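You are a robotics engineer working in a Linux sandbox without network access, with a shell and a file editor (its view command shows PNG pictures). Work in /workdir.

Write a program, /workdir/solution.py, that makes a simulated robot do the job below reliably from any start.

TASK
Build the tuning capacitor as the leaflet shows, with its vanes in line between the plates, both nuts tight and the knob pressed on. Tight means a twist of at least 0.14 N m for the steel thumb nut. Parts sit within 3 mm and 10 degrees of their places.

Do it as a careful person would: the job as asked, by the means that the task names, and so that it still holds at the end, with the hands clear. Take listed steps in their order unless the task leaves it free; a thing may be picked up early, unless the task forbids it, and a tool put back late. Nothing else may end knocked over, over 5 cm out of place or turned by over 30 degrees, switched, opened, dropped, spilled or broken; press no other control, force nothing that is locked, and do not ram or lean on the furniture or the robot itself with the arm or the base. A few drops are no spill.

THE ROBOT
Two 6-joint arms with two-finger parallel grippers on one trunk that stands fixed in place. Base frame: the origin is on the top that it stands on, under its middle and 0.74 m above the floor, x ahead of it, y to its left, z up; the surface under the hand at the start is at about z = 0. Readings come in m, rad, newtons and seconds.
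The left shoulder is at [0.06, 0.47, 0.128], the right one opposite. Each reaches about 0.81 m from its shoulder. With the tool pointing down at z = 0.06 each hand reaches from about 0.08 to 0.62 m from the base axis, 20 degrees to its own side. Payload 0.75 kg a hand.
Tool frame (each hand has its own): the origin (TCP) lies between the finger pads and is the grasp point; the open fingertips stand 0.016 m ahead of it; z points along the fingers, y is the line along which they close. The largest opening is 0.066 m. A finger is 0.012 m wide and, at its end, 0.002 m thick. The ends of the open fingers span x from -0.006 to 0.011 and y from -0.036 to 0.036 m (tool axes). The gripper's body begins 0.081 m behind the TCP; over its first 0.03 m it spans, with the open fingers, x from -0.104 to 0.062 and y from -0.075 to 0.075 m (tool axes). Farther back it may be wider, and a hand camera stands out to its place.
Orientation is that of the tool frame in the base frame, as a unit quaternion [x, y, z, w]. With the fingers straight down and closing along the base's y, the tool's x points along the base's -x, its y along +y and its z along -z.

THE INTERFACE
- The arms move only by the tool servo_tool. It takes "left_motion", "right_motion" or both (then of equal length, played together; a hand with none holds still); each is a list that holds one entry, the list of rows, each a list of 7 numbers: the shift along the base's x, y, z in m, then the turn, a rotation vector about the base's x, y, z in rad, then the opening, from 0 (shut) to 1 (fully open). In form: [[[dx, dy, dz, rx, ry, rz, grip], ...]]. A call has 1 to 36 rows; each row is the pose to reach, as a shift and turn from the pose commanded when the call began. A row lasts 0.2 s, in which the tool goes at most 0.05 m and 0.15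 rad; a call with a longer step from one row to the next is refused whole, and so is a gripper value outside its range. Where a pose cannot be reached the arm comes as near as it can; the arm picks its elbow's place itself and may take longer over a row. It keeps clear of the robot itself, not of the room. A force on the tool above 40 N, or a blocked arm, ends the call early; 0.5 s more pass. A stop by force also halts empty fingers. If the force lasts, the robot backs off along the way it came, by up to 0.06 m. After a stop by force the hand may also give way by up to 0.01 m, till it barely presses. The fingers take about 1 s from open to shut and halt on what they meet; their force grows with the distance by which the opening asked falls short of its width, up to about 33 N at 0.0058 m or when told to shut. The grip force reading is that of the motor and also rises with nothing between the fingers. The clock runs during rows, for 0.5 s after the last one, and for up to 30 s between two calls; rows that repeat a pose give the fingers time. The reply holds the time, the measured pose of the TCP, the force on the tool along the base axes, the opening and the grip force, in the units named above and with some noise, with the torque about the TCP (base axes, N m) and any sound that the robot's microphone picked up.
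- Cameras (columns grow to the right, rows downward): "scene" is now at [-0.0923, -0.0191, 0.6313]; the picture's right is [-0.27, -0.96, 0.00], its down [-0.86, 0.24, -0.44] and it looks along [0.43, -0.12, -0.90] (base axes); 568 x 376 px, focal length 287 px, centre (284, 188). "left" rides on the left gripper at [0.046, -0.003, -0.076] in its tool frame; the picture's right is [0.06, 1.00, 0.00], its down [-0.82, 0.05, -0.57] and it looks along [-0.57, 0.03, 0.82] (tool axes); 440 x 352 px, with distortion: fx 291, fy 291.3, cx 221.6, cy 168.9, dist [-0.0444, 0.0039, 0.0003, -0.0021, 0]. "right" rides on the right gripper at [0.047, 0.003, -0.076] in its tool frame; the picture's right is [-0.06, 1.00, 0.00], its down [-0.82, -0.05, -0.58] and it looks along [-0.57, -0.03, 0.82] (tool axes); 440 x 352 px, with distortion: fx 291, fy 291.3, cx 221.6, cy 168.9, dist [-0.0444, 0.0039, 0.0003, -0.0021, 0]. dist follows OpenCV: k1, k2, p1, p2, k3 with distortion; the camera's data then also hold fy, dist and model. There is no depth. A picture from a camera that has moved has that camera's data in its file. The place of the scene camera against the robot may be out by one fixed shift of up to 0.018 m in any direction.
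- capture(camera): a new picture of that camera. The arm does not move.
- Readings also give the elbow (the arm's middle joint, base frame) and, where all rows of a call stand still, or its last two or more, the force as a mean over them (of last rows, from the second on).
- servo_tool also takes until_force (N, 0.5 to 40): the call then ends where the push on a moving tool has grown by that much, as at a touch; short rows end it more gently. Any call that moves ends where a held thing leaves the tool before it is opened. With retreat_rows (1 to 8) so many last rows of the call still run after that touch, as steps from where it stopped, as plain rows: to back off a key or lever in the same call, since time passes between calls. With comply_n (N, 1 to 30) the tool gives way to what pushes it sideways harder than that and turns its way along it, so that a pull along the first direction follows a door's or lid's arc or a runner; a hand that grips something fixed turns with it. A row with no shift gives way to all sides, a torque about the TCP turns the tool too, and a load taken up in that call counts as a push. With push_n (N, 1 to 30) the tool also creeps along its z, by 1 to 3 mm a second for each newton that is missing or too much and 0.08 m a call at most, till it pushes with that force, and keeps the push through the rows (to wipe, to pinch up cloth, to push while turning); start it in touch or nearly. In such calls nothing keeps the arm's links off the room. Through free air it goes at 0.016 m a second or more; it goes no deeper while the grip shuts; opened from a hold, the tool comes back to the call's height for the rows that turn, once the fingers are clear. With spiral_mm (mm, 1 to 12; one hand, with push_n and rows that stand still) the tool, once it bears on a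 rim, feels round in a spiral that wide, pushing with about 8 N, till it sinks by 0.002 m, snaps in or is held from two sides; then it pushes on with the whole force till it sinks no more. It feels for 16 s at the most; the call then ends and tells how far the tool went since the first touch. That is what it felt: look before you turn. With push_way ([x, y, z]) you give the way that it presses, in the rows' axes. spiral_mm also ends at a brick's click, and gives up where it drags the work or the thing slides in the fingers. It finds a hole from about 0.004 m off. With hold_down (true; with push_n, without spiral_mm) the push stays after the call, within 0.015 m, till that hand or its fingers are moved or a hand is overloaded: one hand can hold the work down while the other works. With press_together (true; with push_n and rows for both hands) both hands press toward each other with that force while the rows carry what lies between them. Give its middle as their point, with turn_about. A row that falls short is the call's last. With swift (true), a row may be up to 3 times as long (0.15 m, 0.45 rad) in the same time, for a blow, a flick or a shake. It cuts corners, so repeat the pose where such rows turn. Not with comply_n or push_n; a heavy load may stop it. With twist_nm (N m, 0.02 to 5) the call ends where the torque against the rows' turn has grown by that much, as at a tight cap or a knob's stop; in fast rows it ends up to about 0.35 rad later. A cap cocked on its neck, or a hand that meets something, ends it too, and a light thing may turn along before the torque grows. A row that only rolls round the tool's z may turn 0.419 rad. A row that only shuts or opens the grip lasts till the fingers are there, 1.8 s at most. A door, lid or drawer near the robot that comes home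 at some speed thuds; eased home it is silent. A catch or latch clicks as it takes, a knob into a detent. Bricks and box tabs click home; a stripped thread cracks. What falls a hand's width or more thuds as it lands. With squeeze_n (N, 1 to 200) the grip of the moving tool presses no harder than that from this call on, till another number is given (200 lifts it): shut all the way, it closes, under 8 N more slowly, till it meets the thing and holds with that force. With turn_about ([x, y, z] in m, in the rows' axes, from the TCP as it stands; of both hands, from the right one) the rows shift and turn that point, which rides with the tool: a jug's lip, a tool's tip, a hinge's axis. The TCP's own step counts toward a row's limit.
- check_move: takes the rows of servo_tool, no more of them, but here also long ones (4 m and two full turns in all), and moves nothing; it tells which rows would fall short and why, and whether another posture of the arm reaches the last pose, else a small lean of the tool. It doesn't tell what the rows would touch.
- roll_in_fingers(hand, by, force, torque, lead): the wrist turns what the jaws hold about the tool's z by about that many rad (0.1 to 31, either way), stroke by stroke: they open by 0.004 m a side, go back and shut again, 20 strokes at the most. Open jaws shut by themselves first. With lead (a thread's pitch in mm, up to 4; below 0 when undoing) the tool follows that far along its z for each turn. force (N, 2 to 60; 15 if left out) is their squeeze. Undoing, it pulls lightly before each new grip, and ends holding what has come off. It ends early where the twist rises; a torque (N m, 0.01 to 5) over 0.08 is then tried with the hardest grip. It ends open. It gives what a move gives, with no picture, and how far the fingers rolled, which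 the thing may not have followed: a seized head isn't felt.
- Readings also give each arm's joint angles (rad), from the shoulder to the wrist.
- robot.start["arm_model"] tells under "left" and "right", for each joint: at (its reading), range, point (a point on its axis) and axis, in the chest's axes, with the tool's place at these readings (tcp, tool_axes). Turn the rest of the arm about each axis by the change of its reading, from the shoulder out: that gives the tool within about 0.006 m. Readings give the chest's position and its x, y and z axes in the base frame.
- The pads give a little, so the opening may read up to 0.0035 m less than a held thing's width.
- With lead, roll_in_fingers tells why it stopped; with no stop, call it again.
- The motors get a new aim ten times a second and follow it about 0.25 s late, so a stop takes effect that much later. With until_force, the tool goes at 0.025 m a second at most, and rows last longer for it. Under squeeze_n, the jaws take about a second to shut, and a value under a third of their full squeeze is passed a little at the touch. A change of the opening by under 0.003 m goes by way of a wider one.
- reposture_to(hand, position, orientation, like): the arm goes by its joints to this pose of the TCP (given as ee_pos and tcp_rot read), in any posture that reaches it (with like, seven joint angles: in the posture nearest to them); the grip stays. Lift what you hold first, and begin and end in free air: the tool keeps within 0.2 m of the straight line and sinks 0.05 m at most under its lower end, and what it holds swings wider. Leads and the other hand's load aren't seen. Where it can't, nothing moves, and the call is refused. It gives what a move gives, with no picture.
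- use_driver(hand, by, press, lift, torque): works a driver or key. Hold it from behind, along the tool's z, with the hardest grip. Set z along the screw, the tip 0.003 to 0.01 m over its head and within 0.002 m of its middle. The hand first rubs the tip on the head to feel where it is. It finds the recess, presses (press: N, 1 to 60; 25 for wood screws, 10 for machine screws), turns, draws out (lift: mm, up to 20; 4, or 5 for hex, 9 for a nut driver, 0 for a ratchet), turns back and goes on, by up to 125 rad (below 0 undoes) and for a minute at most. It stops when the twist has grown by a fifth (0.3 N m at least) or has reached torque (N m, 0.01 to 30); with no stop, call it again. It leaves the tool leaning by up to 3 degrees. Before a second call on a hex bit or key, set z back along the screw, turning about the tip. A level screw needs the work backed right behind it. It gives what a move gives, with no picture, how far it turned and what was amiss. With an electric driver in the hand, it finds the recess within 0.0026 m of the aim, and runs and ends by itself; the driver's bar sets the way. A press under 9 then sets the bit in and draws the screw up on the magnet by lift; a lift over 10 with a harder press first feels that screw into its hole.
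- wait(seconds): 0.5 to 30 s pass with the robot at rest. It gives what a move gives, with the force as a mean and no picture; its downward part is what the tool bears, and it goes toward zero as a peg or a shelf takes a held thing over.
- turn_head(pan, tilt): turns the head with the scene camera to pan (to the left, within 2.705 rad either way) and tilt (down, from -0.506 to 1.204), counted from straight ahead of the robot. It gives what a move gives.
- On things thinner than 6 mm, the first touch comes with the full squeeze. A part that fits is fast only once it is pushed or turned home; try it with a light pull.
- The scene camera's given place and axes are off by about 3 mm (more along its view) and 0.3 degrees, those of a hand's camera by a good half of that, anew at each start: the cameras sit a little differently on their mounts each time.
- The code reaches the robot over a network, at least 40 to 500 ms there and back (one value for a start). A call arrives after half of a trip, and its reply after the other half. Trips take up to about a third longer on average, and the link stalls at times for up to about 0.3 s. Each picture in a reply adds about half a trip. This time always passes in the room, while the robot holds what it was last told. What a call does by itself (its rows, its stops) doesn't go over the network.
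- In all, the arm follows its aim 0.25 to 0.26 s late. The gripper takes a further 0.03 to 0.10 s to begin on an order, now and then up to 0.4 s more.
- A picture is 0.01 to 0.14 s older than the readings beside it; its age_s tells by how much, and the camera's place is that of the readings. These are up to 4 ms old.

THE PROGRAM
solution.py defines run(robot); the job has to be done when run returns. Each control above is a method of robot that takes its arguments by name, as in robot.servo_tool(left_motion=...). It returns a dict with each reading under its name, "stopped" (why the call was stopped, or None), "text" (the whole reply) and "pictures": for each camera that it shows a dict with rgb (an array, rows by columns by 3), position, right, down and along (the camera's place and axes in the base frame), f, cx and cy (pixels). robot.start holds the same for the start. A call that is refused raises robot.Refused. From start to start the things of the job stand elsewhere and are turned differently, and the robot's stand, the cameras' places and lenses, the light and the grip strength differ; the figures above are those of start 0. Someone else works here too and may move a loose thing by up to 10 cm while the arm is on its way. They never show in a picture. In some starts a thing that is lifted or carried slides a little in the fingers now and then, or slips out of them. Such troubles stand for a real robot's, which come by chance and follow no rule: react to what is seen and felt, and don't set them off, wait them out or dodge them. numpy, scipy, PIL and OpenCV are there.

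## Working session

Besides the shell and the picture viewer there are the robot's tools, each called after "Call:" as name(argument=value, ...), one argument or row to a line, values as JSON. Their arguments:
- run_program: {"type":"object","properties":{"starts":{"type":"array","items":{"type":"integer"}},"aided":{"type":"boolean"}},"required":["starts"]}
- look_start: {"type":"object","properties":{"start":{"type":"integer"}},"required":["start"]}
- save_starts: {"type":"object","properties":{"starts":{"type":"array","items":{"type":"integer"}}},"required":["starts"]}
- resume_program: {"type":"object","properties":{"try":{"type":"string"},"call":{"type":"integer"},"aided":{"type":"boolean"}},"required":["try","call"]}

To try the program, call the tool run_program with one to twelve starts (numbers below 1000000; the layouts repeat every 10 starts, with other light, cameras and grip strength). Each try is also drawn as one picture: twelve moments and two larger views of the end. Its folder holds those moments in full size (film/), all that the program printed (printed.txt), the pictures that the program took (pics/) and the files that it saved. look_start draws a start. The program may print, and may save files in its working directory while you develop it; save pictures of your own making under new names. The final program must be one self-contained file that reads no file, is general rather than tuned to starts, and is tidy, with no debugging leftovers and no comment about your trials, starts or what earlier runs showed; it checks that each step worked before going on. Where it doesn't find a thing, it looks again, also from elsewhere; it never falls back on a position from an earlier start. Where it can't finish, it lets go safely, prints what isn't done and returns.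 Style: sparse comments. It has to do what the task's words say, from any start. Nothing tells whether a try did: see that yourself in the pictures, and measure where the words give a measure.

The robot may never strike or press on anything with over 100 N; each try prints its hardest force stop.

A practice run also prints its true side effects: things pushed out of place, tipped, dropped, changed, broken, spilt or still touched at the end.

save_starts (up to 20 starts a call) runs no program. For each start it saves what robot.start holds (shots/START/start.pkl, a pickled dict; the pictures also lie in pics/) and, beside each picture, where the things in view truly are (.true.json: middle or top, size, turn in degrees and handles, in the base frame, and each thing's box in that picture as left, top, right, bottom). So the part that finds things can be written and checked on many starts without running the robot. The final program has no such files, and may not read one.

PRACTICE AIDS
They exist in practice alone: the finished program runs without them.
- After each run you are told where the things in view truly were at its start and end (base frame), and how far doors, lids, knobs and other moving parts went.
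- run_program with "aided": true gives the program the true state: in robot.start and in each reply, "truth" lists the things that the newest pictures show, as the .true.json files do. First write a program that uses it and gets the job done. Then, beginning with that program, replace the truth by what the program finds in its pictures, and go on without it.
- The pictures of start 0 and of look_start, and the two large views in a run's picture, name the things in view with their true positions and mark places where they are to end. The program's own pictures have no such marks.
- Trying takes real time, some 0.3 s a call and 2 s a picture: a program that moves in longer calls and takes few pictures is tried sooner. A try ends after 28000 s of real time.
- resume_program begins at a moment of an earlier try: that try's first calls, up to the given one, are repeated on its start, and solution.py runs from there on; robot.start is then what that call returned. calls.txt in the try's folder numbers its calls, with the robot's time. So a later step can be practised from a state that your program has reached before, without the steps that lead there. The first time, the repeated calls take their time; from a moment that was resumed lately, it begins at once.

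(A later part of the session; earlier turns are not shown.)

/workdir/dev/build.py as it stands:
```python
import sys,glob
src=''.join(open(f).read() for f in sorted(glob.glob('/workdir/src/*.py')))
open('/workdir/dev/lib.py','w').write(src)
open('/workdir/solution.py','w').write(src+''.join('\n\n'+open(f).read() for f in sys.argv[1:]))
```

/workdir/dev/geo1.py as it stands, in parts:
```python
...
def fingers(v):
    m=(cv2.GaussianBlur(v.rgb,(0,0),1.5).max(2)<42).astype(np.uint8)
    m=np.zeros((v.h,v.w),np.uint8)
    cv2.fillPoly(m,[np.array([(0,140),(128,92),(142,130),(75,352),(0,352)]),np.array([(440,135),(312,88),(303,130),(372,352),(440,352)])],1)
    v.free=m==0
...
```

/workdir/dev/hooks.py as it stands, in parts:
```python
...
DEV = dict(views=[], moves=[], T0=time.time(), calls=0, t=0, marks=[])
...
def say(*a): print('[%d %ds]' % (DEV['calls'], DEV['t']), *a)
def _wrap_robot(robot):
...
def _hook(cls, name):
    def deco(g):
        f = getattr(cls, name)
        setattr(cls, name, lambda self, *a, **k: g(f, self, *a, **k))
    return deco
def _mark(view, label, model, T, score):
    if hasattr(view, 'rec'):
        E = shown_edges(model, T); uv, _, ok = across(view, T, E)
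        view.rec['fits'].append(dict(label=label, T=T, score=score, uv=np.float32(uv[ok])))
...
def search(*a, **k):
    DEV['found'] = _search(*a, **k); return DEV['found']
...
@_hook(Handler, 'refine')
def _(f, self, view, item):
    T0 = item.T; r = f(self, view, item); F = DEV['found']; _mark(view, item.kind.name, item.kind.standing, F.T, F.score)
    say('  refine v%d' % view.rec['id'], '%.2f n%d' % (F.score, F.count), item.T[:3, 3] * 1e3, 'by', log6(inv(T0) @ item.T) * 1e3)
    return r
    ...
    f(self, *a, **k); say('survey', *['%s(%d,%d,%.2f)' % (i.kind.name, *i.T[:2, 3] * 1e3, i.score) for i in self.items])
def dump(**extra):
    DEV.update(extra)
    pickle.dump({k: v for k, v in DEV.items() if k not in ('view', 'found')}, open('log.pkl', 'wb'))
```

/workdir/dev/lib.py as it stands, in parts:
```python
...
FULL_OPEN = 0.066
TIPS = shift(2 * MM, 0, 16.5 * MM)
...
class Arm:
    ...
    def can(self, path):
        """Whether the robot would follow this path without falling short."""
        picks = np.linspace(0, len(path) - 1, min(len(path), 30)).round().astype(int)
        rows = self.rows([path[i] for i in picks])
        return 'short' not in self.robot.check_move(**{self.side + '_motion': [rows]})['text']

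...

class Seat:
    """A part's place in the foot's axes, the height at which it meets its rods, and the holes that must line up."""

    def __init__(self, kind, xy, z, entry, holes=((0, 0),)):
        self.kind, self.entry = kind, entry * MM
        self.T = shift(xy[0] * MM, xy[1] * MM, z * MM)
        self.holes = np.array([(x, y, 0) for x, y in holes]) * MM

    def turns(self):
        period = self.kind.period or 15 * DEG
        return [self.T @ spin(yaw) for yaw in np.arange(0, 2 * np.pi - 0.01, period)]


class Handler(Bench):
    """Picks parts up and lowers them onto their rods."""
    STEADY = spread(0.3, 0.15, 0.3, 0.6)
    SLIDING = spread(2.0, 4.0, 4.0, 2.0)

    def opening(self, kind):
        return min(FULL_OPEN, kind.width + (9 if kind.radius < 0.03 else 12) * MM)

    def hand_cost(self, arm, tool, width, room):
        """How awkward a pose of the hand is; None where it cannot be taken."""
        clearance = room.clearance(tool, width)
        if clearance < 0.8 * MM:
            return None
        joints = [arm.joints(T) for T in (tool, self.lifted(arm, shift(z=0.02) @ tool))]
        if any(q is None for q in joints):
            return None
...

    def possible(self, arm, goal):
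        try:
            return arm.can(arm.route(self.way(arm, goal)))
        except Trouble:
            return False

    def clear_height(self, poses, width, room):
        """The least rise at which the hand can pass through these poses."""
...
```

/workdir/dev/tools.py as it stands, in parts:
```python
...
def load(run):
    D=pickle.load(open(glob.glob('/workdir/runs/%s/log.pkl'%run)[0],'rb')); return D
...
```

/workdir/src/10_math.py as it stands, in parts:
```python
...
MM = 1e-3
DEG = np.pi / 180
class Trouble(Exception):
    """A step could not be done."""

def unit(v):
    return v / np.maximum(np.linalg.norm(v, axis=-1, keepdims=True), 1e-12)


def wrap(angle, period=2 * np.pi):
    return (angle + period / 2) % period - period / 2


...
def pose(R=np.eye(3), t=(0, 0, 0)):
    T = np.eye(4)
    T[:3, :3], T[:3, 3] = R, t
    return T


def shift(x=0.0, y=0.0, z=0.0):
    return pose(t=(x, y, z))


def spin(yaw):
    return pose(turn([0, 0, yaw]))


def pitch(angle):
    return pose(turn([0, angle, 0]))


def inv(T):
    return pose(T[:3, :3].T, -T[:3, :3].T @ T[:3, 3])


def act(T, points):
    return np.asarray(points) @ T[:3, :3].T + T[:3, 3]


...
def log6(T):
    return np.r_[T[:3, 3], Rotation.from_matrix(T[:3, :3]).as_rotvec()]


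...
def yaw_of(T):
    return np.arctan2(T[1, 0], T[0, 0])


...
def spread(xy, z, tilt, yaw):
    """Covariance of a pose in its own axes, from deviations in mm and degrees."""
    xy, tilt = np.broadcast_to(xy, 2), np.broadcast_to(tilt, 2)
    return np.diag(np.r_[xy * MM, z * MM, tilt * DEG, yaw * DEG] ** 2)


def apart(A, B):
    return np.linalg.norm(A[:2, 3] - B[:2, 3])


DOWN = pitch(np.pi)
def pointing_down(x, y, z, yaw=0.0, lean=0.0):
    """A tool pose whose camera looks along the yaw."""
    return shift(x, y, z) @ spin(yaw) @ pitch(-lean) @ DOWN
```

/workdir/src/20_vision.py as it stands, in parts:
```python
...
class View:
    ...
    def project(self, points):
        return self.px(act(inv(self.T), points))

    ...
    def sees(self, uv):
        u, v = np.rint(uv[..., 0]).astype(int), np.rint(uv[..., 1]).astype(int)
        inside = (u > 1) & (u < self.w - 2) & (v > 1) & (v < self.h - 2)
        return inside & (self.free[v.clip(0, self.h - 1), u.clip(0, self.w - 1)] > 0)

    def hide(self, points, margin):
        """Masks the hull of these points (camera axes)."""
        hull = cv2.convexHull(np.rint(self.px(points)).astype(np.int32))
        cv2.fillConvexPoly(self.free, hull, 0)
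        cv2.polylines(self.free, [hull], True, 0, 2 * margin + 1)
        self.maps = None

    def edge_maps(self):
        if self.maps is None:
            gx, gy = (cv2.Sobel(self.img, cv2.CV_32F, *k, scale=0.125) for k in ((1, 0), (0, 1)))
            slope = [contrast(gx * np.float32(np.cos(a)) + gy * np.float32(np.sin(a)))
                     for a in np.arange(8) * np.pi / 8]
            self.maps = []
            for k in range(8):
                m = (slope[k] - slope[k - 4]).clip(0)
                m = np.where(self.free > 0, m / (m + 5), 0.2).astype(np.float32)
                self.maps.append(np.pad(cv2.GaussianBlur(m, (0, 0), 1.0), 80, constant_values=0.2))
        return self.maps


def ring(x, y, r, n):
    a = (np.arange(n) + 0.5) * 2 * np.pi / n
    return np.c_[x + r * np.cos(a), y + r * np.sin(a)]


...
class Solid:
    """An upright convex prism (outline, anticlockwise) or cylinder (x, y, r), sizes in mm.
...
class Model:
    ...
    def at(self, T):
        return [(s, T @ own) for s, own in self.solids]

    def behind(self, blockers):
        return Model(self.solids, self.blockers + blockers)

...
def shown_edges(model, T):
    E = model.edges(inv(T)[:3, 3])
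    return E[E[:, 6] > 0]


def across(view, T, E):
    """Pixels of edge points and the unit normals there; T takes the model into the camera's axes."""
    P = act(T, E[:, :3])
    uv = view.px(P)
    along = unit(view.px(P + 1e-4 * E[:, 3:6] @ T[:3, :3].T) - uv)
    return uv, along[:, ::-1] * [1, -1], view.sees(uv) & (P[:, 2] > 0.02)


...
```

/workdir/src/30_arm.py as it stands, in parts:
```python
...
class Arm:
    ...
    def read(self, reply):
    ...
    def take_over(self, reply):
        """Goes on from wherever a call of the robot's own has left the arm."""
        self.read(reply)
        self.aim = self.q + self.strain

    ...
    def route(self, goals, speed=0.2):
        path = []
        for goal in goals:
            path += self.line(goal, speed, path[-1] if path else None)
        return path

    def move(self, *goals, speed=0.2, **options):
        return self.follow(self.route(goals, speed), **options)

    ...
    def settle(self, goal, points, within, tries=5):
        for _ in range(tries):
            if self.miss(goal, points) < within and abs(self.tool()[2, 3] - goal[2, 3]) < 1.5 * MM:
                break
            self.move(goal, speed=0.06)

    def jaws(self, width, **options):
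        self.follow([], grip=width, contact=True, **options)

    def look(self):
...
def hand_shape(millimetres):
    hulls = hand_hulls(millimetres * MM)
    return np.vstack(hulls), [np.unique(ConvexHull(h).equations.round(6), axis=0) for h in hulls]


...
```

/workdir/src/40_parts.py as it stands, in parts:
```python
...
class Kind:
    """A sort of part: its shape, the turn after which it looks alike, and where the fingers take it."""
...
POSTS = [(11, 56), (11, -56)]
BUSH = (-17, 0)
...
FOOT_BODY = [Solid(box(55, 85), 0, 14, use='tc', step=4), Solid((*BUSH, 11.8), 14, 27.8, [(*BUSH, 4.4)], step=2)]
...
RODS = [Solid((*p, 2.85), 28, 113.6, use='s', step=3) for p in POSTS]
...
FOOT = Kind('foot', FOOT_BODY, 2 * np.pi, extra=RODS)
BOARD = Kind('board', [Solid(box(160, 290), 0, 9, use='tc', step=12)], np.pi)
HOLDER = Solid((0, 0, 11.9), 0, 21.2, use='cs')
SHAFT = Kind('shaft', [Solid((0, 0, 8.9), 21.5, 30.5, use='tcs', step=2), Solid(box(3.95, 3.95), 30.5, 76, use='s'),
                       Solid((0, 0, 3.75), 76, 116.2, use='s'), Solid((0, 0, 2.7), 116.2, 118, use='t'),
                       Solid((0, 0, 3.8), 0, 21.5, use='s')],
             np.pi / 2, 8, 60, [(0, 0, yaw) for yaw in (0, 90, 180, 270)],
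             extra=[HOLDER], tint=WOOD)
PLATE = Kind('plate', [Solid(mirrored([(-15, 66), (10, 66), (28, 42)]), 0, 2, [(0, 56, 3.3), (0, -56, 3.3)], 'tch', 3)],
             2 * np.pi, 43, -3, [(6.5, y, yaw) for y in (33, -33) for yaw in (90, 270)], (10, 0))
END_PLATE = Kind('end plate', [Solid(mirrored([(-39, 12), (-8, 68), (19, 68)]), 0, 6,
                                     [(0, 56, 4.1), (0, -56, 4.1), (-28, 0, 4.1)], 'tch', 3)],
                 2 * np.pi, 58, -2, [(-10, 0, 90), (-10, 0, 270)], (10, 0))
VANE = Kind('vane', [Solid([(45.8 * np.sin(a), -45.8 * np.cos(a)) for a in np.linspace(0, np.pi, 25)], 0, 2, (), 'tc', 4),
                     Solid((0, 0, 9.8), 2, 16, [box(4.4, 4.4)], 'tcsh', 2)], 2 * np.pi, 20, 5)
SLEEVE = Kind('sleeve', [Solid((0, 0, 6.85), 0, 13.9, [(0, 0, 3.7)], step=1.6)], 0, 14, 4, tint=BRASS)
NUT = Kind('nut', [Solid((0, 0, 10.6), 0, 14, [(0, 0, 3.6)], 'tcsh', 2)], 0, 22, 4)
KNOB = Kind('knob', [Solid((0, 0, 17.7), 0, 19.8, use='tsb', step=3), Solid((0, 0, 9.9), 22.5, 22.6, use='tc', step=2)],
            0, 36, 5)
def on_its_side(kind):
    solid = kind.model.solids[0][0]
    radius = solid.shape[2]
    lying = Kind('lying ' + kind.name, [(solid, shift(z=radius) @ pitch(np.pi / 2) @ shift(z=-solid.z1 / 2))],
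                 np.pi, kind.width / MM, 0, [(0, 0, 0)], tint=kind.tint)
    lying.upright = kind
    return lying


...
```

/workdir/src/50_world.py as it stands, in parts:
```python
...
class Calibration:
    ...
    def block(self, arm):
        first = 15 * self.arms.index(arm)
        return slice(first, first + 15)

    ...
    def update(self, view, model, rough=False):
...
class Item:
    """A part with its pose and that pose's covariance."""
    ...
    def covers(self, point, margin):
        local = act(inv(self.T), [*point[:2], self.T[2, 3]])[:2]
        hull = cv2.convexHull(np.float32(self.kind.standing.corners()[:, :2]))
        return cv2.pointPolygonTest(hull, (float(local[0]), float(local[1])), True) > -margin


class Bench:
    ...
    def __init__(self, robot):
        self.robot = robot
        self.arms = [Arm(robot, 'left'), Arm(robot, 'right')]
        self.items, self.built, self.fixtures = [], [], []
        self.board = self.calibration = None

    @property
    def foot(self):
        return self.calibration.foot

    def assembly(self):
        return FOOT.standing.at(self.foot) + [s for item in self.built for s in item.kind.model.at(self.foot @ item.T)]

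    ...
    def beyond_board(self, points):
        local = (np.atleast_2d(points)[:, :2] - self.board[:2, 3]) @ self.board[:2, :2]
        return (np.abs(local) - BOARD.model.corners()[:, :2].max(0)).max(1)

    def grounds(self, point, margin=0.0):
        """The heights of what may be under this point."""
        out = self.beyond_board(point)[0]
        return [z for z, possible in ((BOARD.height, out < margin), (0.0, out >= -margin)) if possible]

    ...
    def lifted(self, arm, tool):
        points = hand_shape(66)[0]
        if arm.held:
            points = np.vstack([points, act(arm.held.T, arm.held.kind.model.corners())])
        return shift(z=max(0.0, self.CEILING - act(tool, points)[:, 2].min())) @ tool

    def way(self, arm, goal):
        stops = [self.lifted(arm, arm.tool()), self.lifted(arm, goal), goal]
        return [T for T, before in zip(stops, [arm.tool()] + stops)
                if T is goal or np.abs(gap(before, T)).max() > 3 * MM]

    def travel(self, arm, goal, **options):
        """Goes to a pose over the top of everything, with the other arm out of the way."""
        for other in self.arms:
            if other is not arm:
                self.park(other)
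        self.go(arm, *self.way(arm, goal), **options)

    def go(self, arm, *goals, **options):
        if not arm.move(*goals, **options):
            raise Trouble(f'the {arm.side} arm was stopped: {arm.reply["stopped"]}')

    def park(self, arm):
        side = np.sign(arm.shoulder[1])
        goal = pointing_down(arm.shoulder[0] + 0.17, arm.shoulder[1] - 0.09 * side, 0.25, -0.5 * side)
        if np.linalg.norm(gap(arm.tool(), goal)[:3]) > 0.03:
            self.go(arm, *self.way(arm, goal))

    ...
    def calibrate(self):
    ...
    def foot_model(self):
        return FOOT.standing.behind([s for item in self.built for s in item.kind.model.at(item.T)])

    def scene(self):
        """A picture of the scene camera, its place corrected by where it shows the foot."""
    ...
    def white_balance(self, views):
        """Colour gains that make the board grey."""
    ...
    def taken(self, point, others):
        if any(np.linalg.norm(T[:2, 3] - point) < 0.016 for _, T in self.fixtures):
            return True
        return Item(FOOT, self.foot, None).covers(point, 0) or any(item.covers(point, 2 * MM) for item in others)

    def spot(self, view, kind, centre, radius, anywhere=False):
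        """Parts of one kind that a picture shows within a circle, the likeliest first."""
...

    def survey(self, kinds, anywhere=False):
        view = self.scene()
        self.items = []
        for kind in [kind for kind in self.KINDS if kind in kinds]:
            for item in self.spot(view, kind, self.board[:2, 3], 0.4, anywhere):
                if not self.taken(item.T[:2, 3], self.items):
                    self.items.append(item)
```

View /workdir/start0/pics/000_scene.png

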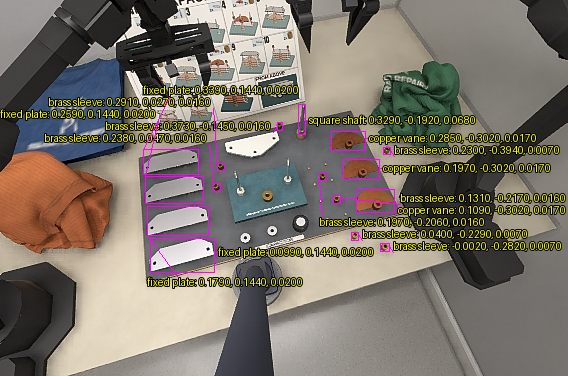

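```bash
cd /workdir && cp -r src /tmp/src_before_rewrite && python3 - <<'EOF'
import re
def sub(path, old, new, count=1):
    s = open(path).read()
    assert s.count(old) >= 1, (path, old)
    open(path, 'w').write(s.replace(old, new, count))

sub('src/10_math.py', '''def apart(A, B):''', '''def adjoint(T):
    """Takes a small motion from a frame's own axes into those in which the frame has this pose."""
    R = T[:3, :3]
    return np.block([[R, np.cross(T[:3, 3], R.T).T], [np.zeros((3, 3)), R]])


def apart(A, B):''')
sub('src/10_math.py', '''def unit(v):''', '''class Slipped(Trouble):
    """A part has left the fingers."""


def unit(v):''')

sub('src/20_vision.py', '''    def edge_maps(self):''', '''    def hide_solids(self, solids, margin):
        for solid, T in solids:
            corners = act(inv(self.T) @ T, solid.corners())
            if corners[:, 2].min() > 0.01:
                self.hide(corners, margin)

    def edge_maps(self):''')

sub('src/40_parts.py', "for y in (33, -33)", "for y in (36, -36)")
sub('src/40_parts.py', "NUT = Kind('nut', [Solid((0, 0, 10.6), 0, 14, [(0, 0, 3.6)], 'tcsh', 2)], 0, 22, 4)",
    "NUT = Kind('nut', [Solid((0, 0, 10.6), 0, 14, [(0, 0, 3.6)], 'tcsh', 2)], 0, 22, 4)\nNUT.grips = [grip @ shift(TIPS[0, 3]) for grip in NUT.grips]")
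sub('src/40_parts.py', '''                 np.pi, kind.width / MM, 0, [(0, 0, 0)], tint=kind.tint)
    lying.upright = kind
''', '''                 np.pi, kind.width / MM, tint=kind.tint)
    lying.grips = [pointing_down(0, 0, radius, yaw, lean * DEG) @ shift(z=2.5 * MM) @ inv(TIPS)
                   for lean in (0, 45, 32, -22, -35) for yaw in (0, np.pi)]
    lying.upright = kind
''')

sub('src/50_world.py', '''        if not arm.move(*goals, **options):
            raise Trouble''', '''        arrived = arm.move(*goals, **options)
        if arm.held and arm.width < arm.held.kind.width - 6 * MM:
            raise Slipped(f'the {arm.held.kind.name} slipped out of the fingers')
        if not arrived:
            raise Trouble''')
sub('src/50_world.py', '''    def survey(self, kinds, anywhere=False):
        view = self.scene()
        self.items = []
        for kind in [kind for kind in self.KINDS if kind in kinds]:
            for item in self.spot(view, kind, self.board[:2, 3], 0.4, anywhere):
                if not self.taken(item.T[:2, 3], self.items):
                    self.items.append(item)
''', '''    def survey(self, anywhere=False):
        view = self.plan_view = self.scene()
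        view.hide_solids(self.assembly(), 2)
        self.items = []
        for kind in [kind for kind in self.KINDS if any(seat.kind is kind for seat in self.todo)]:
            for item in self.spot(view, kind, self.board[:2, 3], 0.4, anywhere):
                if not self.taken(item.T[:2, 3], self.items):
                    self.items.append(item)

    def comb(self, kind, around):
        """Looks for a part with the hand cameras, place by place."""
        grid = [self.board[:2, 3] + (x, y) for x in np.linspace(-0.18, 0.18, 4) for y in np.linspace(-0.36, 0.36, 7)]
        for place in sorted(grid + [around], key=lambda place: np.linalg.norm(place - around)):
            for arm in sorted(self.arms, key=lambda arm: np.linalg.norm(place - arm.shoulder[:2])):
                toward = unit(place - arm.shoulder[:2])
                goal = pointing_down(*(place - 0.08 * toward), 0.19, np.arctan2(toward[1], toward[0]))
                if self.possible(arm, goal):
                    self.travel(arm, goal, grip=FULL_OPEN)
                    found = self.sighted(arm.look(), kind, place, 0.1)
                    if found:
                        self.items += found
                        return
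                    break

    def sighted(self, view, kind, centre, radius):
        view.hide_solids(self.assembly(), 2)
        others = [item for item in self.items if item.kind.upright is not kind]
        return [item for item in self.spot(view, kind, centre, radius) if not self.taken(item.T[:2, 3], others)]

    def bare_places(self, item):
        """Places on the board where a part can be set down, the barest and nearest first."""
        view, reach = self.plan_view, item.kind.radius + 0.018
        edges = np.max(view.edge_maps(), 0)
        patch = np.vstack([ring(0, 0, r, 16) for r in np.linspace(0.003, reach, 8)])
        others = [other for other in self.items if other is not item] + [Item(FOOT, self.foot, None)]
        places = []
        for x in np.arange(-0.12, 0.121, 0.015):
            for y in np.arange(-0.25, 0.251, 0.015):
                place = act(self.board, [x, y, BOARD.height])
                uv = view.project(np.c_[patch, np.zeros(len(patch))] + place)
                if self.beyond_board(place)[0] < -reach and view.sees(uv).all():
                    if not any(other.covers(place, reach) for other in others):
                        u, v = np.rint(uv).astype(int).T + 80
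                        busy = np.mean(edges[v, u] > 0.3)
                        places.append((10 * busy + np.linalg.norm(place - item.T[:3, 3]), place))
        return [place for _, place in sorted(places, key=lambda row: row[0])]
''')
sub('src/50_world.py', '''        self.board = self.calibration = None
''', '''        self.board = self.calibration = self.plan_view = None
        self.todo = seats()
''')
sub('src/50_world.py', '''    def park(self, arm):''', '''    def possible(self, arm, goal):
        try:
            return arm.can(arm.route(self.way(arm, goal)))
        except Trouble:
            return False

    def park(self, arm):''')
open('src/40_parts.py', 'a').write('''

class Seat:
    """A part's place in the foot's axes, the heights at which it meets its rods, and the holes that must line up."""

    def __init__(self, kind, xy, z, entries, holes=((0, 0),)):
        self.kind, self.entries = kind, [entry * MM for entry in entries]
        self.T = shift(xy[0] * MM, xy[1] * MM, z * MM)
        self.holes = np.array([(x, y, 0) for x, y in holes]) * MM

    def turns(self):
        period = self.kind.period or 15 * DEG
        return [self.T @ spin(yaw) for yaw in np.arange(0, 2 * np.pi - 0.01, period)]


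def seats():
    """The leaflet's steps in their order."""
    pair = [(0, 56), (0, -56)]
    steps = [Seat(SHAFT, BUSH, 6.5, [28])]
    for level in range(4):
        z = 28 + 16 * level
        steps.append(Seat(PLATE, (11, 0), z, [115], pair))
        if level < 3:
            steps.append(Seat(VANE, BUSH, z + 8.5, [124.5, 82.5]))
        steps += [Seat(SLEEVE, post, z + 2, [115]) for post in POSTS]
    steps.append(Seat(END_PLATE, (11, 0), 92, [124.5, 115], pair + [(-28, 0)]))
    return steps + [Seat(NUT, post, 98, [115]) for post in POSTS] + [Seat(KNOB, BUSH, 108, [124.5])]
''')
EOF
cat > src/60_skills.py <<'EOF'


# ---------------------------------------------------------------- taking parts up and setting them down

def lean_of(tool):
    """How far the fingers point toward where the camera looks."""
    return np.arctan2(-tool[2, 0], -tool[2, 2])


class Handler(Bench):
    """Chooses grips, picks parts up and watches them in the fingers."""
    STEADY = spread(0.3, 0.15, 0.3, 0.6)
    SLIDING = spread((3, 0.3), 4, (1, 8), 1)

    def opening(self, kind):
        return min(FULL_OPEN, kind.width + (9 if kind.radius < 0.03 else 12) * MM)

    def hand_cost(self, arm, tool, width, room):
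        """How awkward a pose of the hand is; None where it cannot be taken."""
        clearance = room.clearance(tool, width)
        if clearance < 0.8 * MM:
            return None
        joints = [arm.joints(T) for T in (tool, self.lifted(arm, shift(z=0.02) @ tool))]
        if any(q is None for q in joints):
            return None
        corners = act(tool, hand_shape(round(width / MM))[0])
        overhang = max(0.0, self.beyond_board(corners[corners[:, 2] < 0.2]).max(initial=0))
        stretched = max(0.0, 0.8 - min(q[2] for q in joints))
        twisted = max(0.0, abs(joints[0][5]) - 2.2)
        return 0.5 * max(0.0, 5 - clearance / MM) + overhang / 0.03 + 5 * stretched + 3 * twisted

    def put_poses(self, arm, seat, in_tool, room):
        """Ways to hold a part over its seat: rows of cost, the seat's pose and the height of letting go."""
        options = []
        for T in seat.turns():
            for rise in (1.5 * MM, 5 * MM, 8 * MM):
                tool = self.foot @ shift(z=rise) @ T @ inv(in_tool)
                key = (arm.side, *(tool[:3] * 400).round().ravel())
                if key not in room.known:
                    room.known[key] = self.hand_cost(arm, tool, seat.kind.width + 6 * MM, room)
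                if room.known[key] is not None:
                    askew = abs(wrap(yaw_of(inv(self.foot) @ tool @ DOWN)))
                    options.append((room.known[key] + 0.8 * askew + rise / 0.005, T, T[2, 3] + rise))
        return sorted(options, key=lambda option: option[0])

    def clutter(self, view, item, tool):
        """How much the picture shows of other things where the fingertips would land."""
        half = self.opening(item.kind) / 2
        pad = [(x * MM, side * (half + y * MM), 0.0165) for x in range(-5, 11) for y in range(-2, 6) for side in (1, -1)]
        uv = view.project(act(tool, pad))
        own = cv2.convexHull(np.float32(view.project(act(item.T, item.kind.standing.corners()))))
        uv = uv[view.sees(uv) & [cv2.pointPolygonTest(own, tuple(p), True) < -2.5 for p in uv.tolist()]]
        u, v = np.rint(uv).astype(int).T + 80
        return 8 * np.max([m[v, u] for m in view.edge_maps()], 0).clip(0.25).sum() / len(pad) - 2 * len(uv) / len(pad)

    def grips(self, item, arms, room, view=None):
        """Rows of cost, arm and grip (in the part's axes) for all the ways to take hold of a part."""
        for arm in arms:
            for grip in item.kind.grips:
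                tips = act(item.T @ grip, hand_shape(round(item.kind.width / MM))[0])
                ground = self.grounds(item.T[:2, 3], 0.03)[0]
                grip = shift(z=np.clip(ground + 1.2 * MM - tips[:, 2].min(), 0, 5 * MM)) @ grip
                cost = self.hand_cost(arm, item.T @ grip, self.opening(item.kind), room)
                if cost is not None:
                    cost += 0.3 * abs(arm.joints(item.T @ grip)[5] - (arm.q[5] if view else 0))
                    if view is not None and item.kind.radius < 0.03:
                        cost += 3 * self.clutter(view, item, item.T @ grip)
                    yield cost + (arm.side == 'left'), arm, grip

    def best(self, item, options):
        for _, arm, grip in sorted(options, key=lambda option: option[0])[:12]:
            if self.possible(arm, item.T @ grip):
                return arm, grip
        return None

    def plan(self, item, seat, arms, view=None):
        """The best arm and grip for taking a part straight to its seat, or None."""
        if item.kind is not seat.kind:
            return None
        room, options = self.room(item), []
        for cost, arm, grip in self.grips(item, arms, room, view):
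            puts = self.put_poses(arm, seat, inv(grip), room)
            if puts:
                options.append((cost + puts[0][0], arm, grip))
        return self.best(item, options)

    def put_lean(self, item, grip):
        """The lean at which a part taken with this grip is set down, and what it then lacks of standing upright."""
        lean = lean_of(grip)
        if item.kind is item.kind.upright:
            return 0.0, 0.0
        put = 0.0 if abs(lean) < 0.1 else -35 * DEG if lean > 0 else 50 * DEG
        return put, np.pi / 2 - abs(lean - put)

    def plan_relay(self, item, arms, view=None):
        """The best arm and grip for setting a part down elsewhere, upright if that can be."""
        return self.best(item, [(cost + 6 * self.put_lean(item, grip)[1], arm, grip)
                                for cost, arm, grip in self.grips(item, arms, self.room(item), view)])

    def clear_height(self, poses, width, room):
        """The least rise at which the hand can pass through these poses."""
        between = [pose(A[:3, :3], A[:3, 3] + t * (B - A)[:3, 3])
                   for A, B in zip(poses, poses[1:]) for t in np.linspace(0, 1, 5)]
        rise = 0.0
        while min(room.clearance(shift(z=rise) @ T, width) for T in between) < 7 * MM:
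            rise += 8 * MM
        return rise

    def refine(self, view, item, doubt):
        item.cov = item.cov + spread(doubt, 0.8 * doubt, 0.1, 0.1)
        found = search(view, item.kind.standing, inv(view.T) @ item.T, item.cov, 6)
        if found.score > 0.45:
            item.T, item.cov = view.T @ found.T, found.cov
        return found.score > 0.45

    def approach(self, arm, item, grip):
        """Looks at a part from above and returns it as seen from there, with the picture."""
        tool = item.T @ grip
        tool = self.lifted(arm, pointing_down(*tool[:3, 3], yaw_of(tool @ DOWN)))
        goals = (T for T in (tool @ shift(back) for back in (0.04, 0.02, 0.0)) if self.possible(arm, T))
        self.travel(arm, next(goals, tool), grip=FULL_OPEN)
        view = arm.look()
        self.items.remove(item)
        seen = self.sighted(view, item.kind.upright, item.T[:2, 3], 0.035)
        if not seen:
            return None, view
        found = min(seen, key=lambda found: apart(found.T, item.T) / 0.05 - found.score)
        self.items = [other for other in self.items if apart(other.T, found.T) > 8 * MM] + [found]
        return found, view

    def grasp(self, arm, item, grip):
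        """Measures the part from near by, closes the fingers on it and lifts it."""
        kind, tips = item.kind, [TIPS[:3, 3]]
        lowest = act(grip, hand_shape(66)[0])[:, 2].min()
        above = shift(z=kind.height + 0.012 - lowest) @ grip
        near = above @ shift(-0.022 if kind.radius < 0.03 else 0.015)
        if arm.joints(item.T @ near) is None:
            near = above
        rise = shift(z=self.clear_height([item.T @ near, item.T @ above], FULL_OPEN, self.room(item)))
        self.travel(arm, rise @ item.T @ near)
        if not self.refine(arm.look(), item, 0.25 + 2 * abs(lean_of(grip))):
            return False
        self.go(arm, rise @ item.T @ above)
        if not self.refine(arm.look(), item, 0.25):
            return False
        tool = item.T @ grip
        over = shift(z=0.03 if kind is SHAFT else kind.height + 0.004 - lowest) @ tool
        self.go(arm, over, grip=self.opening(kind), rest=2)
        arm.settle(over, tips, 1.0 * MM)
        self.go(arm, tool, speed=0.08)
        if arm.tool()[2, 3] - tool[2, 3] > 4.5 * MM:
            return False
        arm.settle(tool, tips, 1.2 * MM, 3)
        if kind.height - lowest < 2.5 * MM:
            self.go(arm, shift(z=-3 * MM) @ tool, speed=0.03, contact=True)
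        arm.jaws(0)
        if abs(arm.width + 1.5 * MM - kind.width) > 3.5 * MM:
            return False
        arm.held = Item(kind, inv(arm.tool()) @ item.T, None)
        arm.held.T[1, 3] = inv(grip)[1, 3]
        arm.held.origin = item.T
        self.items.remove(item)
        self.regard(arm, spread(0.8, 0.25, 0.5, 2 if kind.period else 0.1))
        if kind is SHAFT:
            self.fixtures.append((HOLDER, item.T))
            self.go(arm, shift(z=0.035) @ arm.tool(), speed=0.08)
        self.go(arm, self.lifted(arm, arm.tool()))
        return True

    def regard(self, arm, cov=None):
        """Looks how the part lies in the fingers; returns the picture with that part masked."""
        view, held = arm.look(), arm.held
        prior = arm.hand @ held.T
        found = search(view, held.kind.model, prior, self.STEADY if cov is None else cov, 2)
        if found.score < 0.85 * held.score or found.cost > 15:
            pads = inv(held.T) @ TIPS @ shift(z=-4 * MM)
            sliding = adjoint(pads) @ self.SLIDING @ adjoint(pads).T + self.STEADY
            trials = [pads @ pitch(angle * DEG) @ inv(pads) for angle in (0, -5, 5, -12, 12, -20, 20)]
            again = search(view, held.kind.model, prior, sliding, 30, trials, 3)
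            if again.score > found.score + 0.05:
                found = again
        held.T, held.score = inv(arm.hand) @ found.T, found.score
        view.hide_solids(held.kind.model.at(view.T @ found.T), 3)
        held.view = view
        return view

    def let_go(self, arm, width):
        arm.jaws(width)
        arm.held = None
        self.go(arm, self.lifted(arm, arm.tool()))

    def set_down(self, arm, tool):
        held = arm.held
        self.travel(arm, shift(z=0.025) @ tool)
        self.go(arm, shift(z=0.006) @ tool, speed=0.08)
        arm.settle(shift(z=0.006) @ tool, [TIPS[:3, 3]], 1.5 * MM, 3)
        self.go(arm, tool, speed=0.03, contact=True)
        self.let_go(arm, self.opening(held.kind))

    def relay(self, arm, item, grip, seat):
        """Sets the held part down on the board where it can be taken for its seat."""
        room, lean, held = self.room(), self.put_lean(item, grip)[0], arm.held
        for place in self.bare_places(item)[:200:4]:
            options = []
            for yaw in np.arange(24) * 15 * DEG:
                tool = pointing_down(0, 0, 0, yaw, lean)
                low = np.vstack([act(tool @ held.T, held.kind.model.corners()), act(tool, hand_shape(66)[0]) - [0, 0, MM]])
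                middle = act(tool @ held.T, held.kind.model.corners().mean(0))
                tool = shift(*(place - [middle[0], middle[1], low[:, 2].min()])) @ tool
                cost = self.hand_cost(arm, tool, self.opening(held.kind), room)
                if cost is not None:
                    options.append((cost + np.abs(arm.joints(tool)[[3, 5]]).sum(), tool))
            if not options:
                continue
            tool = min(options, key=lambda option: option[0])[1]
            T = tool @ held.T
            T = shift(*(T[:2, 3] if held.kind is seat.kind else place[:2]), place[2]) @ spin(yaw_of(T))
            moved = Item(seat.kind, T, spread(4, 1, 0.2, 0.1), 1.0)
            if self.possible(arm, tool) and self.plan(moved, seat, self.arms):
                self.set_down(arm, tool)
                self.items.append(moved)
                return
        raise Trouble(f'there is no room to set the {seat.kind.name} down')

    def choose(self, seat):
        """A part for this seat, with the arm and the grip that suit it."""
        def doubt(item):
            return -round(item.score, 1) + (self.beyond_board(item.T[:2, 3])[0] > 0) - np.sign(seat.T[1, 3]) * item.T[1, 3]
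        items = sorted((item for item in self.items if item.kind.upright is seat.kind), key=doubt)
        for planner in (lambda item: self.plan(item, seat, self.arms), lambda item: self.plan_relay(item, self.arms)):
            for item in items:
                choice = planner(item)
                if choice:
                    return (item, *choice)
        return None

    def pick(self, seat):
        """Takes up a part for this seat; returns the arm that holds it."""
        searches, last = 0, self.foot[:2, 3]
        for _ in range(12):
            chosen = self.choose(seat)
            if chosen is None:
                searches += 1
                if searches < 3:
                    self.survey(anywhere=searches > 1)
                elif searches < 5:
                    self.comb(seat.kind, last)
                continue
            item, arm, grip = chosen
            last = item.T[:2, 3]
            item, view = self.approach(arm, item, grip)
            if item is None:
                continue
            direct = self.plan(item, seat, [arm], view) or self.plan(item, seat, self.arms)
            choice = direct or self.plan_relay(item, [arm], view) or self.plan_relay(item, self.arms)
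            if choice and self.grasp(choice[0], item, choice[1]):
                if direct:
                    return choice[0]
                self.relay(choice[0], item, choice[1], seat)
            else:
                self.items.remove(item)
                self.let_go(choice[0] if choice else arm, self.opening(seat.kind))
        raise Trouble(f'no {seat.kind.name} could be picked up')
EOF
cat > src/70_build.py <<'EOF'


# ---------------------------------------------------------------- building

class Builder(Handler):
    """Puts each part into its seat and checks it there."""
    NUDGES = [(0, 0, 0), (0, 0, 0), (1, 0, 4), (-1, 0, -4), (0, 1, 8), (0, -1, -8),
              (1.5, 1.5, 13), (-1.5, -1.5, -13), (1.5, -1.5, 19), (-1.5, 1.5, -19)]

    def holding_at(self, arm, place, z):
        """The tool's pose that has the held part at this height over its place."""
        return self.foot @ shift(z=z - place[2, 3]) @ place @ inv(arm.held.T)

    def height(self, arm, seat):
        return act(inv(self.foot) @ arm.tool() @ arm.held.T, seat.holes)[:, 2].max()

    def sight_posts(self, arm, goal):
        """Goes to a place near the goal from which the held part hides little of the foot, and measures the foot."""
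        model, mask = self.foot_model(), arm.held.view

        def shown(tool):
            T = arm.hand @ inv(tool) @ self.foot
            E = shown_edges(model, T)
            seen = across(mask, T, E)[2]
            return min(seen.sum(), 100) + 2 * min(30, (seen & (E[:, 2] > 0.08)).sum()) - apart(tool, goal) / 0.002

        places = [goal] + [shift(x, y) @ goal for r in (0.03, 0.05) for x, y in ring(0, 0, r, 8)]
        places = [T for T in sorted(places, key=shown, reverse=True)[:8] if self.possible(arm, T)]
        for tool in places[:3]:
            self.travel(arm, tool)
            if self.calibration.update(self.regard(arm), model):
                return
        raise Trouble('the foot is not where it was')

    def hover(self, arm, seat):
        """Brings the held part over its rods; returns its place and the height at which to let go."""
        def way_in():
            options = self.put_poses(arm, seat, arm.held.T, self.room())
            if not options:
                raise Trouble(f'the {seat.kind.name} lies askew in the fingers')
            return options[0][1:]
        top = seat.entries[0]
        self.sight_posts(arm, self.lifted(arm, self.holding_at(arm, way_in()[0], top + 0.022)))
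        place, end = way_in()
        goal = self.holding_at(arm, place, top + 0.011)
        self.go(arm, *self.way(arm, goal)[:-1], goal, speed=0.15)
        self.calibration.update(self.regard(arm), self.foot_model())
        return place, end

    def lower(self, arm, seat, place, end):
        """Lowers the held part step by step; where it catches, it is raised and tried a little aside."""
        top, stride = seat.entries[0], 0.012 if len(seat.holes) > 1 else 0.02
        z, caught = top + 0.003, 0
        while z > end + 0.001:
            x, y, yaw = self.NUDGES[caught]
            nudged = place @ shift(x * MM, y * MM) @ spin(yaw * DEG * (seat.kind is VANE and z < top))
            if z > top:
                arm.settle(self.holding_at(arm, nudged, z), act(arm.held.T, seat.holes), 0.4 * MM, 7)
            ahead = [entry - 0.008 if z < entry + 0.004 else entry + 0.003 for entry in seat.entries if entry < z]
            target = max(end, ahead[0] if z < top + 0.01 and ahead and z < ahead[0] + stride else z - stride)
            self.go(arm, self.holding_at(arm, nudged, target), speed=0.05, contact=True)
            self.regard(arm)
            z = self.height(arm, seat)
            if z - target < 4.5 * MM:
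                z = target
                continue
            caught += 1
            if caught == len(self.NUDGES):
                raise Trouble(f'the {seat.kind.name} does not go down')
            z = top + 0.003 if z > top - 0.003 else z + 0.003
            self.go(arm, self.holding_at(arm, place, z), speed=0.05, contact=True)
            self.calibration.update(self.regard(arm), self.foot_model())

    def inspect(self, arm, seat, place):
        """The part as the hand camera finds it on its rods, in the foot's axes, or None."""
        model = seat.kind.model.behind([(s, inv(self.foot @ place) @ T) for s, T in self.assembly()
                                        if s not in FOOT_BODY and (s not in RODS or seat.kind is not SHAFT)])
        middle = (self.foot @ place)[:2, 3]
        for back, yaw in ((0.05, 0.0), (0.07, 0.7), (0.07, -0.7)):
            yaw += yaw_of(arm.tool() @ DOWN)
            goal = self.lifted(arm, pointing_down(*(middle - back * np.array([np.cos(yaw), np.sin(yaw)])), 0, yaw))
            if not self.possible(arm, goal):
                continue
            self.travel(arm, goal, grip=FULL_OPEN, rest=2)
            view = arm.look()
            self.calibration.update(view, self.foot_model().behind(seat.kind.model.at(place)))
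            fits = [fit(view, model, inv(view.T) @ self.foot @ shift(z=z) @ place,
                        spread(0.4, 1.5, 1.0, 4 if seat.kind.period else 0.1), reaches=(3, 2, 1.5))
                    for z in np.arange(0, seat.entries[0] - place[2, 3] + 0.002, 0.003)]
            found = max(fits, key=lambda f: f.score * f.count / (f.count + 10) - 0.002 * f.cost)
            if found.score > 0.5 and found.count > 15:
                return inv(self.foot) @ view.T @ found.T
        return None

    def install(self, seat):
        arm = self.pick(seat)
        place, end = self.hover(arm, seat)
        self.lower(arm, seat, place, end)
        self.let_go(arm, seat.kind.width + 6 * MM)
        self.inspect(arm, seat, place)
        self.built.append(Item(seat.kind, place, None))

    def prepare(self):
        views = self.calibrate()
        self.survey()
        for arm in self.arms:
            arm.balance = self.white_balance([view for view in views if view.arm is arm])
EOF
python3 - <<'EOF'
s=open('/workdir/dev/hooks.py').read()
s=s.replace('''def _(f, self, view, item):
    T0 = item.T; r = f(self, view, item);''','''def _(f, self, view, item, *a):
    T0 = item.T; r = f(self, view, item, *a);''')
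s=s.replace('''def dump(**extra):''','''_fit = fit
def fit(*a, **k):
    r = _fit(*a, **k); DEV.setdefault('fits', []).append((r, a[1])); del DEV['fits'][:-60]; return r
@_hook(Builder, 'inspect')
def _(f, self, arm, seat, place, *a, **k):
    r = f(self, arm, seat, place, *a, **k); v = DEV['view']
    F, model = max([x for x in DEV['fits'] if x[1] is DEV['fits'][-1][1]], key=lambda x: x[0].score * x[0].count / (x[0].count + 10) - 0.002 * x[0].cost)
    _mark(v, 'held', model, F.T, F.score)
    say('  INSPECT v%d %.2f n%d' % (v.rec['id'], F.score, F.count), None if r is None else log6(inv(place) @ r) * 1e3)
    return r
@_hook(Builder, 'hover')
def _(f, self, arm, seat):
    r = f(self, arm, seat); say('  hover', arm.side, 'end %.1f' % (r[1] * 1e3), 'yaw', round(yaw_of(arm.tool() @ DOWN) / DEG), 'q', arm.q); return r
@_hook(Handler, 'relay')
def _(f, self, arm, item, grip, seat):
    say('  RELAY', arm.side, item.kind.name, 'lean', round(lean_of(grip) / DEG)); f(self, arm, item, grip, seat); say('  relayed to', self.items[-1].T[:3, 3] * 1e3)
def dump(**extra):''')
s=s.replace("if k not in ('view', 'found')","if k not in ('view', 'found', 'fits')")
open('/workdir/dev/hooks.py','w').write(s)
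EOF
cat > dev/exp6.py <<'EOF'
def run(robot):
    robot = _wrap_robot(robot)
    try: go(robot)
    except Exception: traceback.print_exc(file=sys.stdout)
    finally: dump(); print('real', time.time() - DEV['T0'], 'cpu', time.process_time()); print('\n' * 1500)
def step(h, seat):
    DEV['tag'] = seat.kind.name; say('STEP', seat.kind.name); h.install(seat)
def go(robot):
    f = round(robot.start['pictures']['scene']['f'])
    h = Builder(robot)
    h.prepare()
    S = seats()
    if f in (287, 226):
        for seat in S[:6]: step(h, seat)
    if f == 281:
        seat = S[-2]; DEV['tag'] = 'nut'
        arm = h.pick(seat); place, end = h.hover(arm, seat)
        arm.settle(h.holding_at(arm, place, .118), act(arm.held.T, seat.holes), .4 * MM, 7)
        for z in (.112, .108, .104):
            h.go(arm, h.holding_at(arm, place, z), speed=.03, contact=True); h.regard(arm)
            if h.height(arm, seat) - z > .005: break
        for by in (6, 12, 31, 31):
            r = robot.roll_in_fingers(hand=arm.side, by=by, lead=1.0, torque=0.2); arm.take_over(r); arm.grip = arm.width / FULL_OPEN
            say('rolled', (inv(h.foot) @ arm.tool())[:3, 3] * 1e3, 'yaw', yaw_of(arm.tool() @ DOWN), 'w', arm.width, r['right_wrist_force'], r['right_torque'])
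            v = arm.look()
            F = max([fit(v, NUT.model, inv(v.T) @ h.foot @ shift(z=z) @ place, spread(.5, 2, 1, .1)) for z in np.arange(-.02, .02, .003)], key=lambda F: F.score)
            _mark(v, 'held', NUT.model, F.T, F.score); say('nut at', (inv(h.foot) @ v.T @ F.T)[:3, 3] * 1e3, F.score, 'v%d' % v.rec['id'])
        arm.held = None; h.let_go(arm, .04); h.inspect(arm, seat, place)
    if f == 247:
        step(h, S[0]); seat = S[-1]; DEV['tag'] = 'knob'
        arm = h.pick(seat); place, end = h.hover(arm, seat)
        arm.settle(h.holding_at(arm, place, .128), act(arm.held.T, seat.holes), .4 * MM, 7)
        for z in (.120, .115, .110, .105, .100, .095, .09):
            arm.move(h.holding_at(arm, place, z), speed=.03, contact=True); h.regard(arm)
        for n in (20, 30):
            r = robot.servo_tool(right_motion=[[[0, 0, 0, 0, 0, 0, 0]] * 10], push_n=n); arm.take_over(r); say('pushed', r['right_wrist_force']); h.regard(arm)
        z = h.height(arm, seat)
        for dz in (0.0, .004, .008):
            arm.move(h.holding_at(arm, place, z + dz), speed=.03, contact=True); h.regard(arm)
        arm.move(h.holding_at(arm, place, z), speed=.03, contact=True)
        h.let_go(arm, .046); h.inspect(arm, seat, place)
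    if f in (259, 222):
        DEV['tag'] = 'sleeves'
        R = h.arms[1]
        for item in [i for i in h.items if i.kind is SLEEVE]:
            choice = h.plan_relay(item, [R])
            if choice:
                found, view = h.approach(R, item, choice[1])
                if found and found.kind is not SLEEVE:
                    h.items = [i for i in h.items if i.kind is not SLEEVE]
                    step(h, Seat(SLEEVE, POSTS[1], 28, [115])); break
    if f == 228:
        step(h, S[0])
        Builder.NUDGES = [(2.5, 0, 0), (0, -2, 0), (-1.5, 0, 0), (0, 1, 0)] + Builder.NUDGES
        step(h, S[1])
        Builder.NUDGES = [(4, 0, 20), (2.5, 0, 20), (0, 0, 20), (0, 0, 12), (0, 0, 8)] + Builder.NUDGES[4:]
        step(h, S[2])
        Builder.NUDGES = [(3.5, 0, 0), (0, -2.5, 0), (-1.7, 0, 0), (0, 1, 0)] + Builder.NUDGES[5:]
        step(h, S[4])
EOF
python3 dev/build.py dev/hooks.py dev/exp6.py && python3 -c "import solution" && ls shots/0 && python3 -c "
import pickle;d=pickle.load(open('shots/0/start.pkl','rb'));print(d.keys())"
```

```text
pics
start.pkl
dict_keys(['stopped', 'text', 't', 'left_ee_pos', 'left_tcp_rot', 'left_wrist_force', 'left_torque', 'left_grip_width', 'left_gripper_force', 'left_joint angles', 'left_elbow', 'right_ee_pos', 'right_tcp_rot', 'right_wrist_force', 'right_torque', 'right_grip_width', 'right_gripper_force', 'right_joint angles', 'right_elbow', 'chest position', 'chest axes', 'head pan, tilt', 'pictures', 'arm_model'])
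```

```bash
cd /workdir && python3 - <<'EOF'
s=open('src/70_build.py').read()
s=s.replace("target = max(end, ahead[0] if z < top + 0.01 and ahead and z < ahead[0] + stride else z - stride)","target = max([end, z - stride] + ahead)")
open('src/70_build.py','w').write(s)
EOF
python3 -c "
import json;d=json.load(open('shots/1/pics/000_scene.true.json'));print(d if isinstance(d,list) else d.keys())" | cut -c1-1500; ls shots/1/pics
```

```text
dict_keys(['time_s', 'things'])
000_left.json
000_left.png
000_left.true.json
000_right.json
000_right.png
000_right.true.json
000_scene.json
000_scene.png
000_scene.true.json
```

```bash
cd /workdir && python3 -c "
import json;d=json.load(open('shots/1/pics/000_scene.true.json'))
for t in d['things']: print(t)" | cut -c1-330
```

```text
{'name': 'square shaft', 'centre': [0.329, -0.192, 0.068], 'size': [0.017, 0.017, 0.118], 'yaw': -90.0, 'tilt': 0, 'foot_top_z': [0.009, 0.127], 'box': [322, 139, 331, 165]}
{'name': 'fixed plate', 'centre': [0.099, 0.144, 0.02], 'size': [0.132, 0.043, 0.002], 'yaw': -90.0, 'tilt': 0, 'foot_top_z': [0.019, 0.021], 'box': [179, 251, 237, 277]}
{'name': 'brass sleeve', 'centre': [0.305, -0.232, 0.016], 'size': [0.014, 0.014, 0.014], 'yaw': -112.0, 'tilt': 0, 'foot_top_z': [0.009, 0.023], 'box': [337, 167, 342, 174]}
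{'name': 'brass sleeve', 'centre': [0.244, -0.384, 0.007], 'size': [0.014, 0.014, 0.014], 'yaw': 177.0, 'tilt': 0, 'foot_top_z': [0.0, 0.014], 'box': [393, 179, 400, 186]}
{'name': 'fixed plate', 'centre': [0.179, 0.144, 0.02], 'size': [0.132, 0.043, 0.002], 'yaw': -90.0, 'tilt': 0, 'foot_top_z': [0.019, 0.021], 'box': [180, 221, 235, 244]}
{'name': 'brass sleeve', 'centre': [0.039, -0.293, 0.007], 'size': [0.014, 0.014, 0.014], 'yaw': 155.0, 'tilt': 0, 'foot_top_z': [0.0, 0.014], 'box': [390, 255, 398, 263]}
{'name': 'brass sleeve', 'centre': [0.103, -0.233, 0.016], 'size': [0.014, 0.014, 0.014], 'yaw': 119.0, 'tilt': 0, 'foot_top_z': [0.009, 0.023], 'box': [359, 233, 366, 240]}
{'name': 'fixed plate', 'centre': [0.259, 0.144, 0.02], 'size': [0.132, 0.043, 0.002], 'yaw': -90.0, 'tilt': 0, 'foot_top_z': [0.019, 0.021], 'box': [181, 194, 233, 214]}
{'name': 'brass sleeve', 'centre': [0.121, -0.196, 0.016], 'size': [0.014, 0.014, 0.014], 'yaw': -170.0, 'tilt': 0, 'foot_top_z': [0.009, 0.023], 'box': [343, 229, 349, 236]}
{'name': 'brass sleeve', 'centre': [0.07, -0.19, 0.016], 'size': [0.014, 0.014, 0.014], 'yaw': -59.0, 'tilt': 0, 'foot_top_z': [0.009, 0.023], 'box': [346, 249, 353, 256]}
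{'name': 'fixed plate', 'centre': [0.339, 0.144, 0.02], 'size': [0.132, 0.043, 0.002], 'yaw': -90.0, 'tilt': 0, 'foot_top_z': [0.019, 0.021], 'box': [182, 170, 231, 188]}
{'name': 'brass sleeve', 'centre': [0.394, -0.326, 0.006], 'size': [0.014, 0.014, 0.014], 'yaw': -83.0, 'tilt': 90, 'foot_top_z': [-0.003, 0.016]}
{'name': 'brass sleeve', 'centre': [0.36, -0.163, 0.016], 'size': [0.014, 0.014, 0.014], 'yaw': 39.0, 'tilt': 0, 'foot_top_z': [0.009, 0.023]}
{'name': 'copper vane', 'centre': [0.109, -0.302, 0.017], 'size': [0.091, 0.056, 0.016], 'yaw': -90.0, 'tilt': 0, 'foot_top_z': [0.009, 0.025], 'box': [371, 221, 407, 242]}
{'name': 'copper vane', 'centre': [0.197, -0.302, 0.017], 'size': [0.091, 0.056, 0.016], 'yaw': -90.0, 'tilt': 0, 'foot_top_z': [0.009, 0.025], 'box': [360, 192, 394, 210]}
{'name': 'copper vane', 'centre': [0.285, -0.302, 0.017], 'size': [0.091, 0.056, 0.016], 'yaw': -90.0, 'tilt': 0, 'foot_top_z': [0.009, 0.025], 'box': [350, 166, 382, 182]}
```

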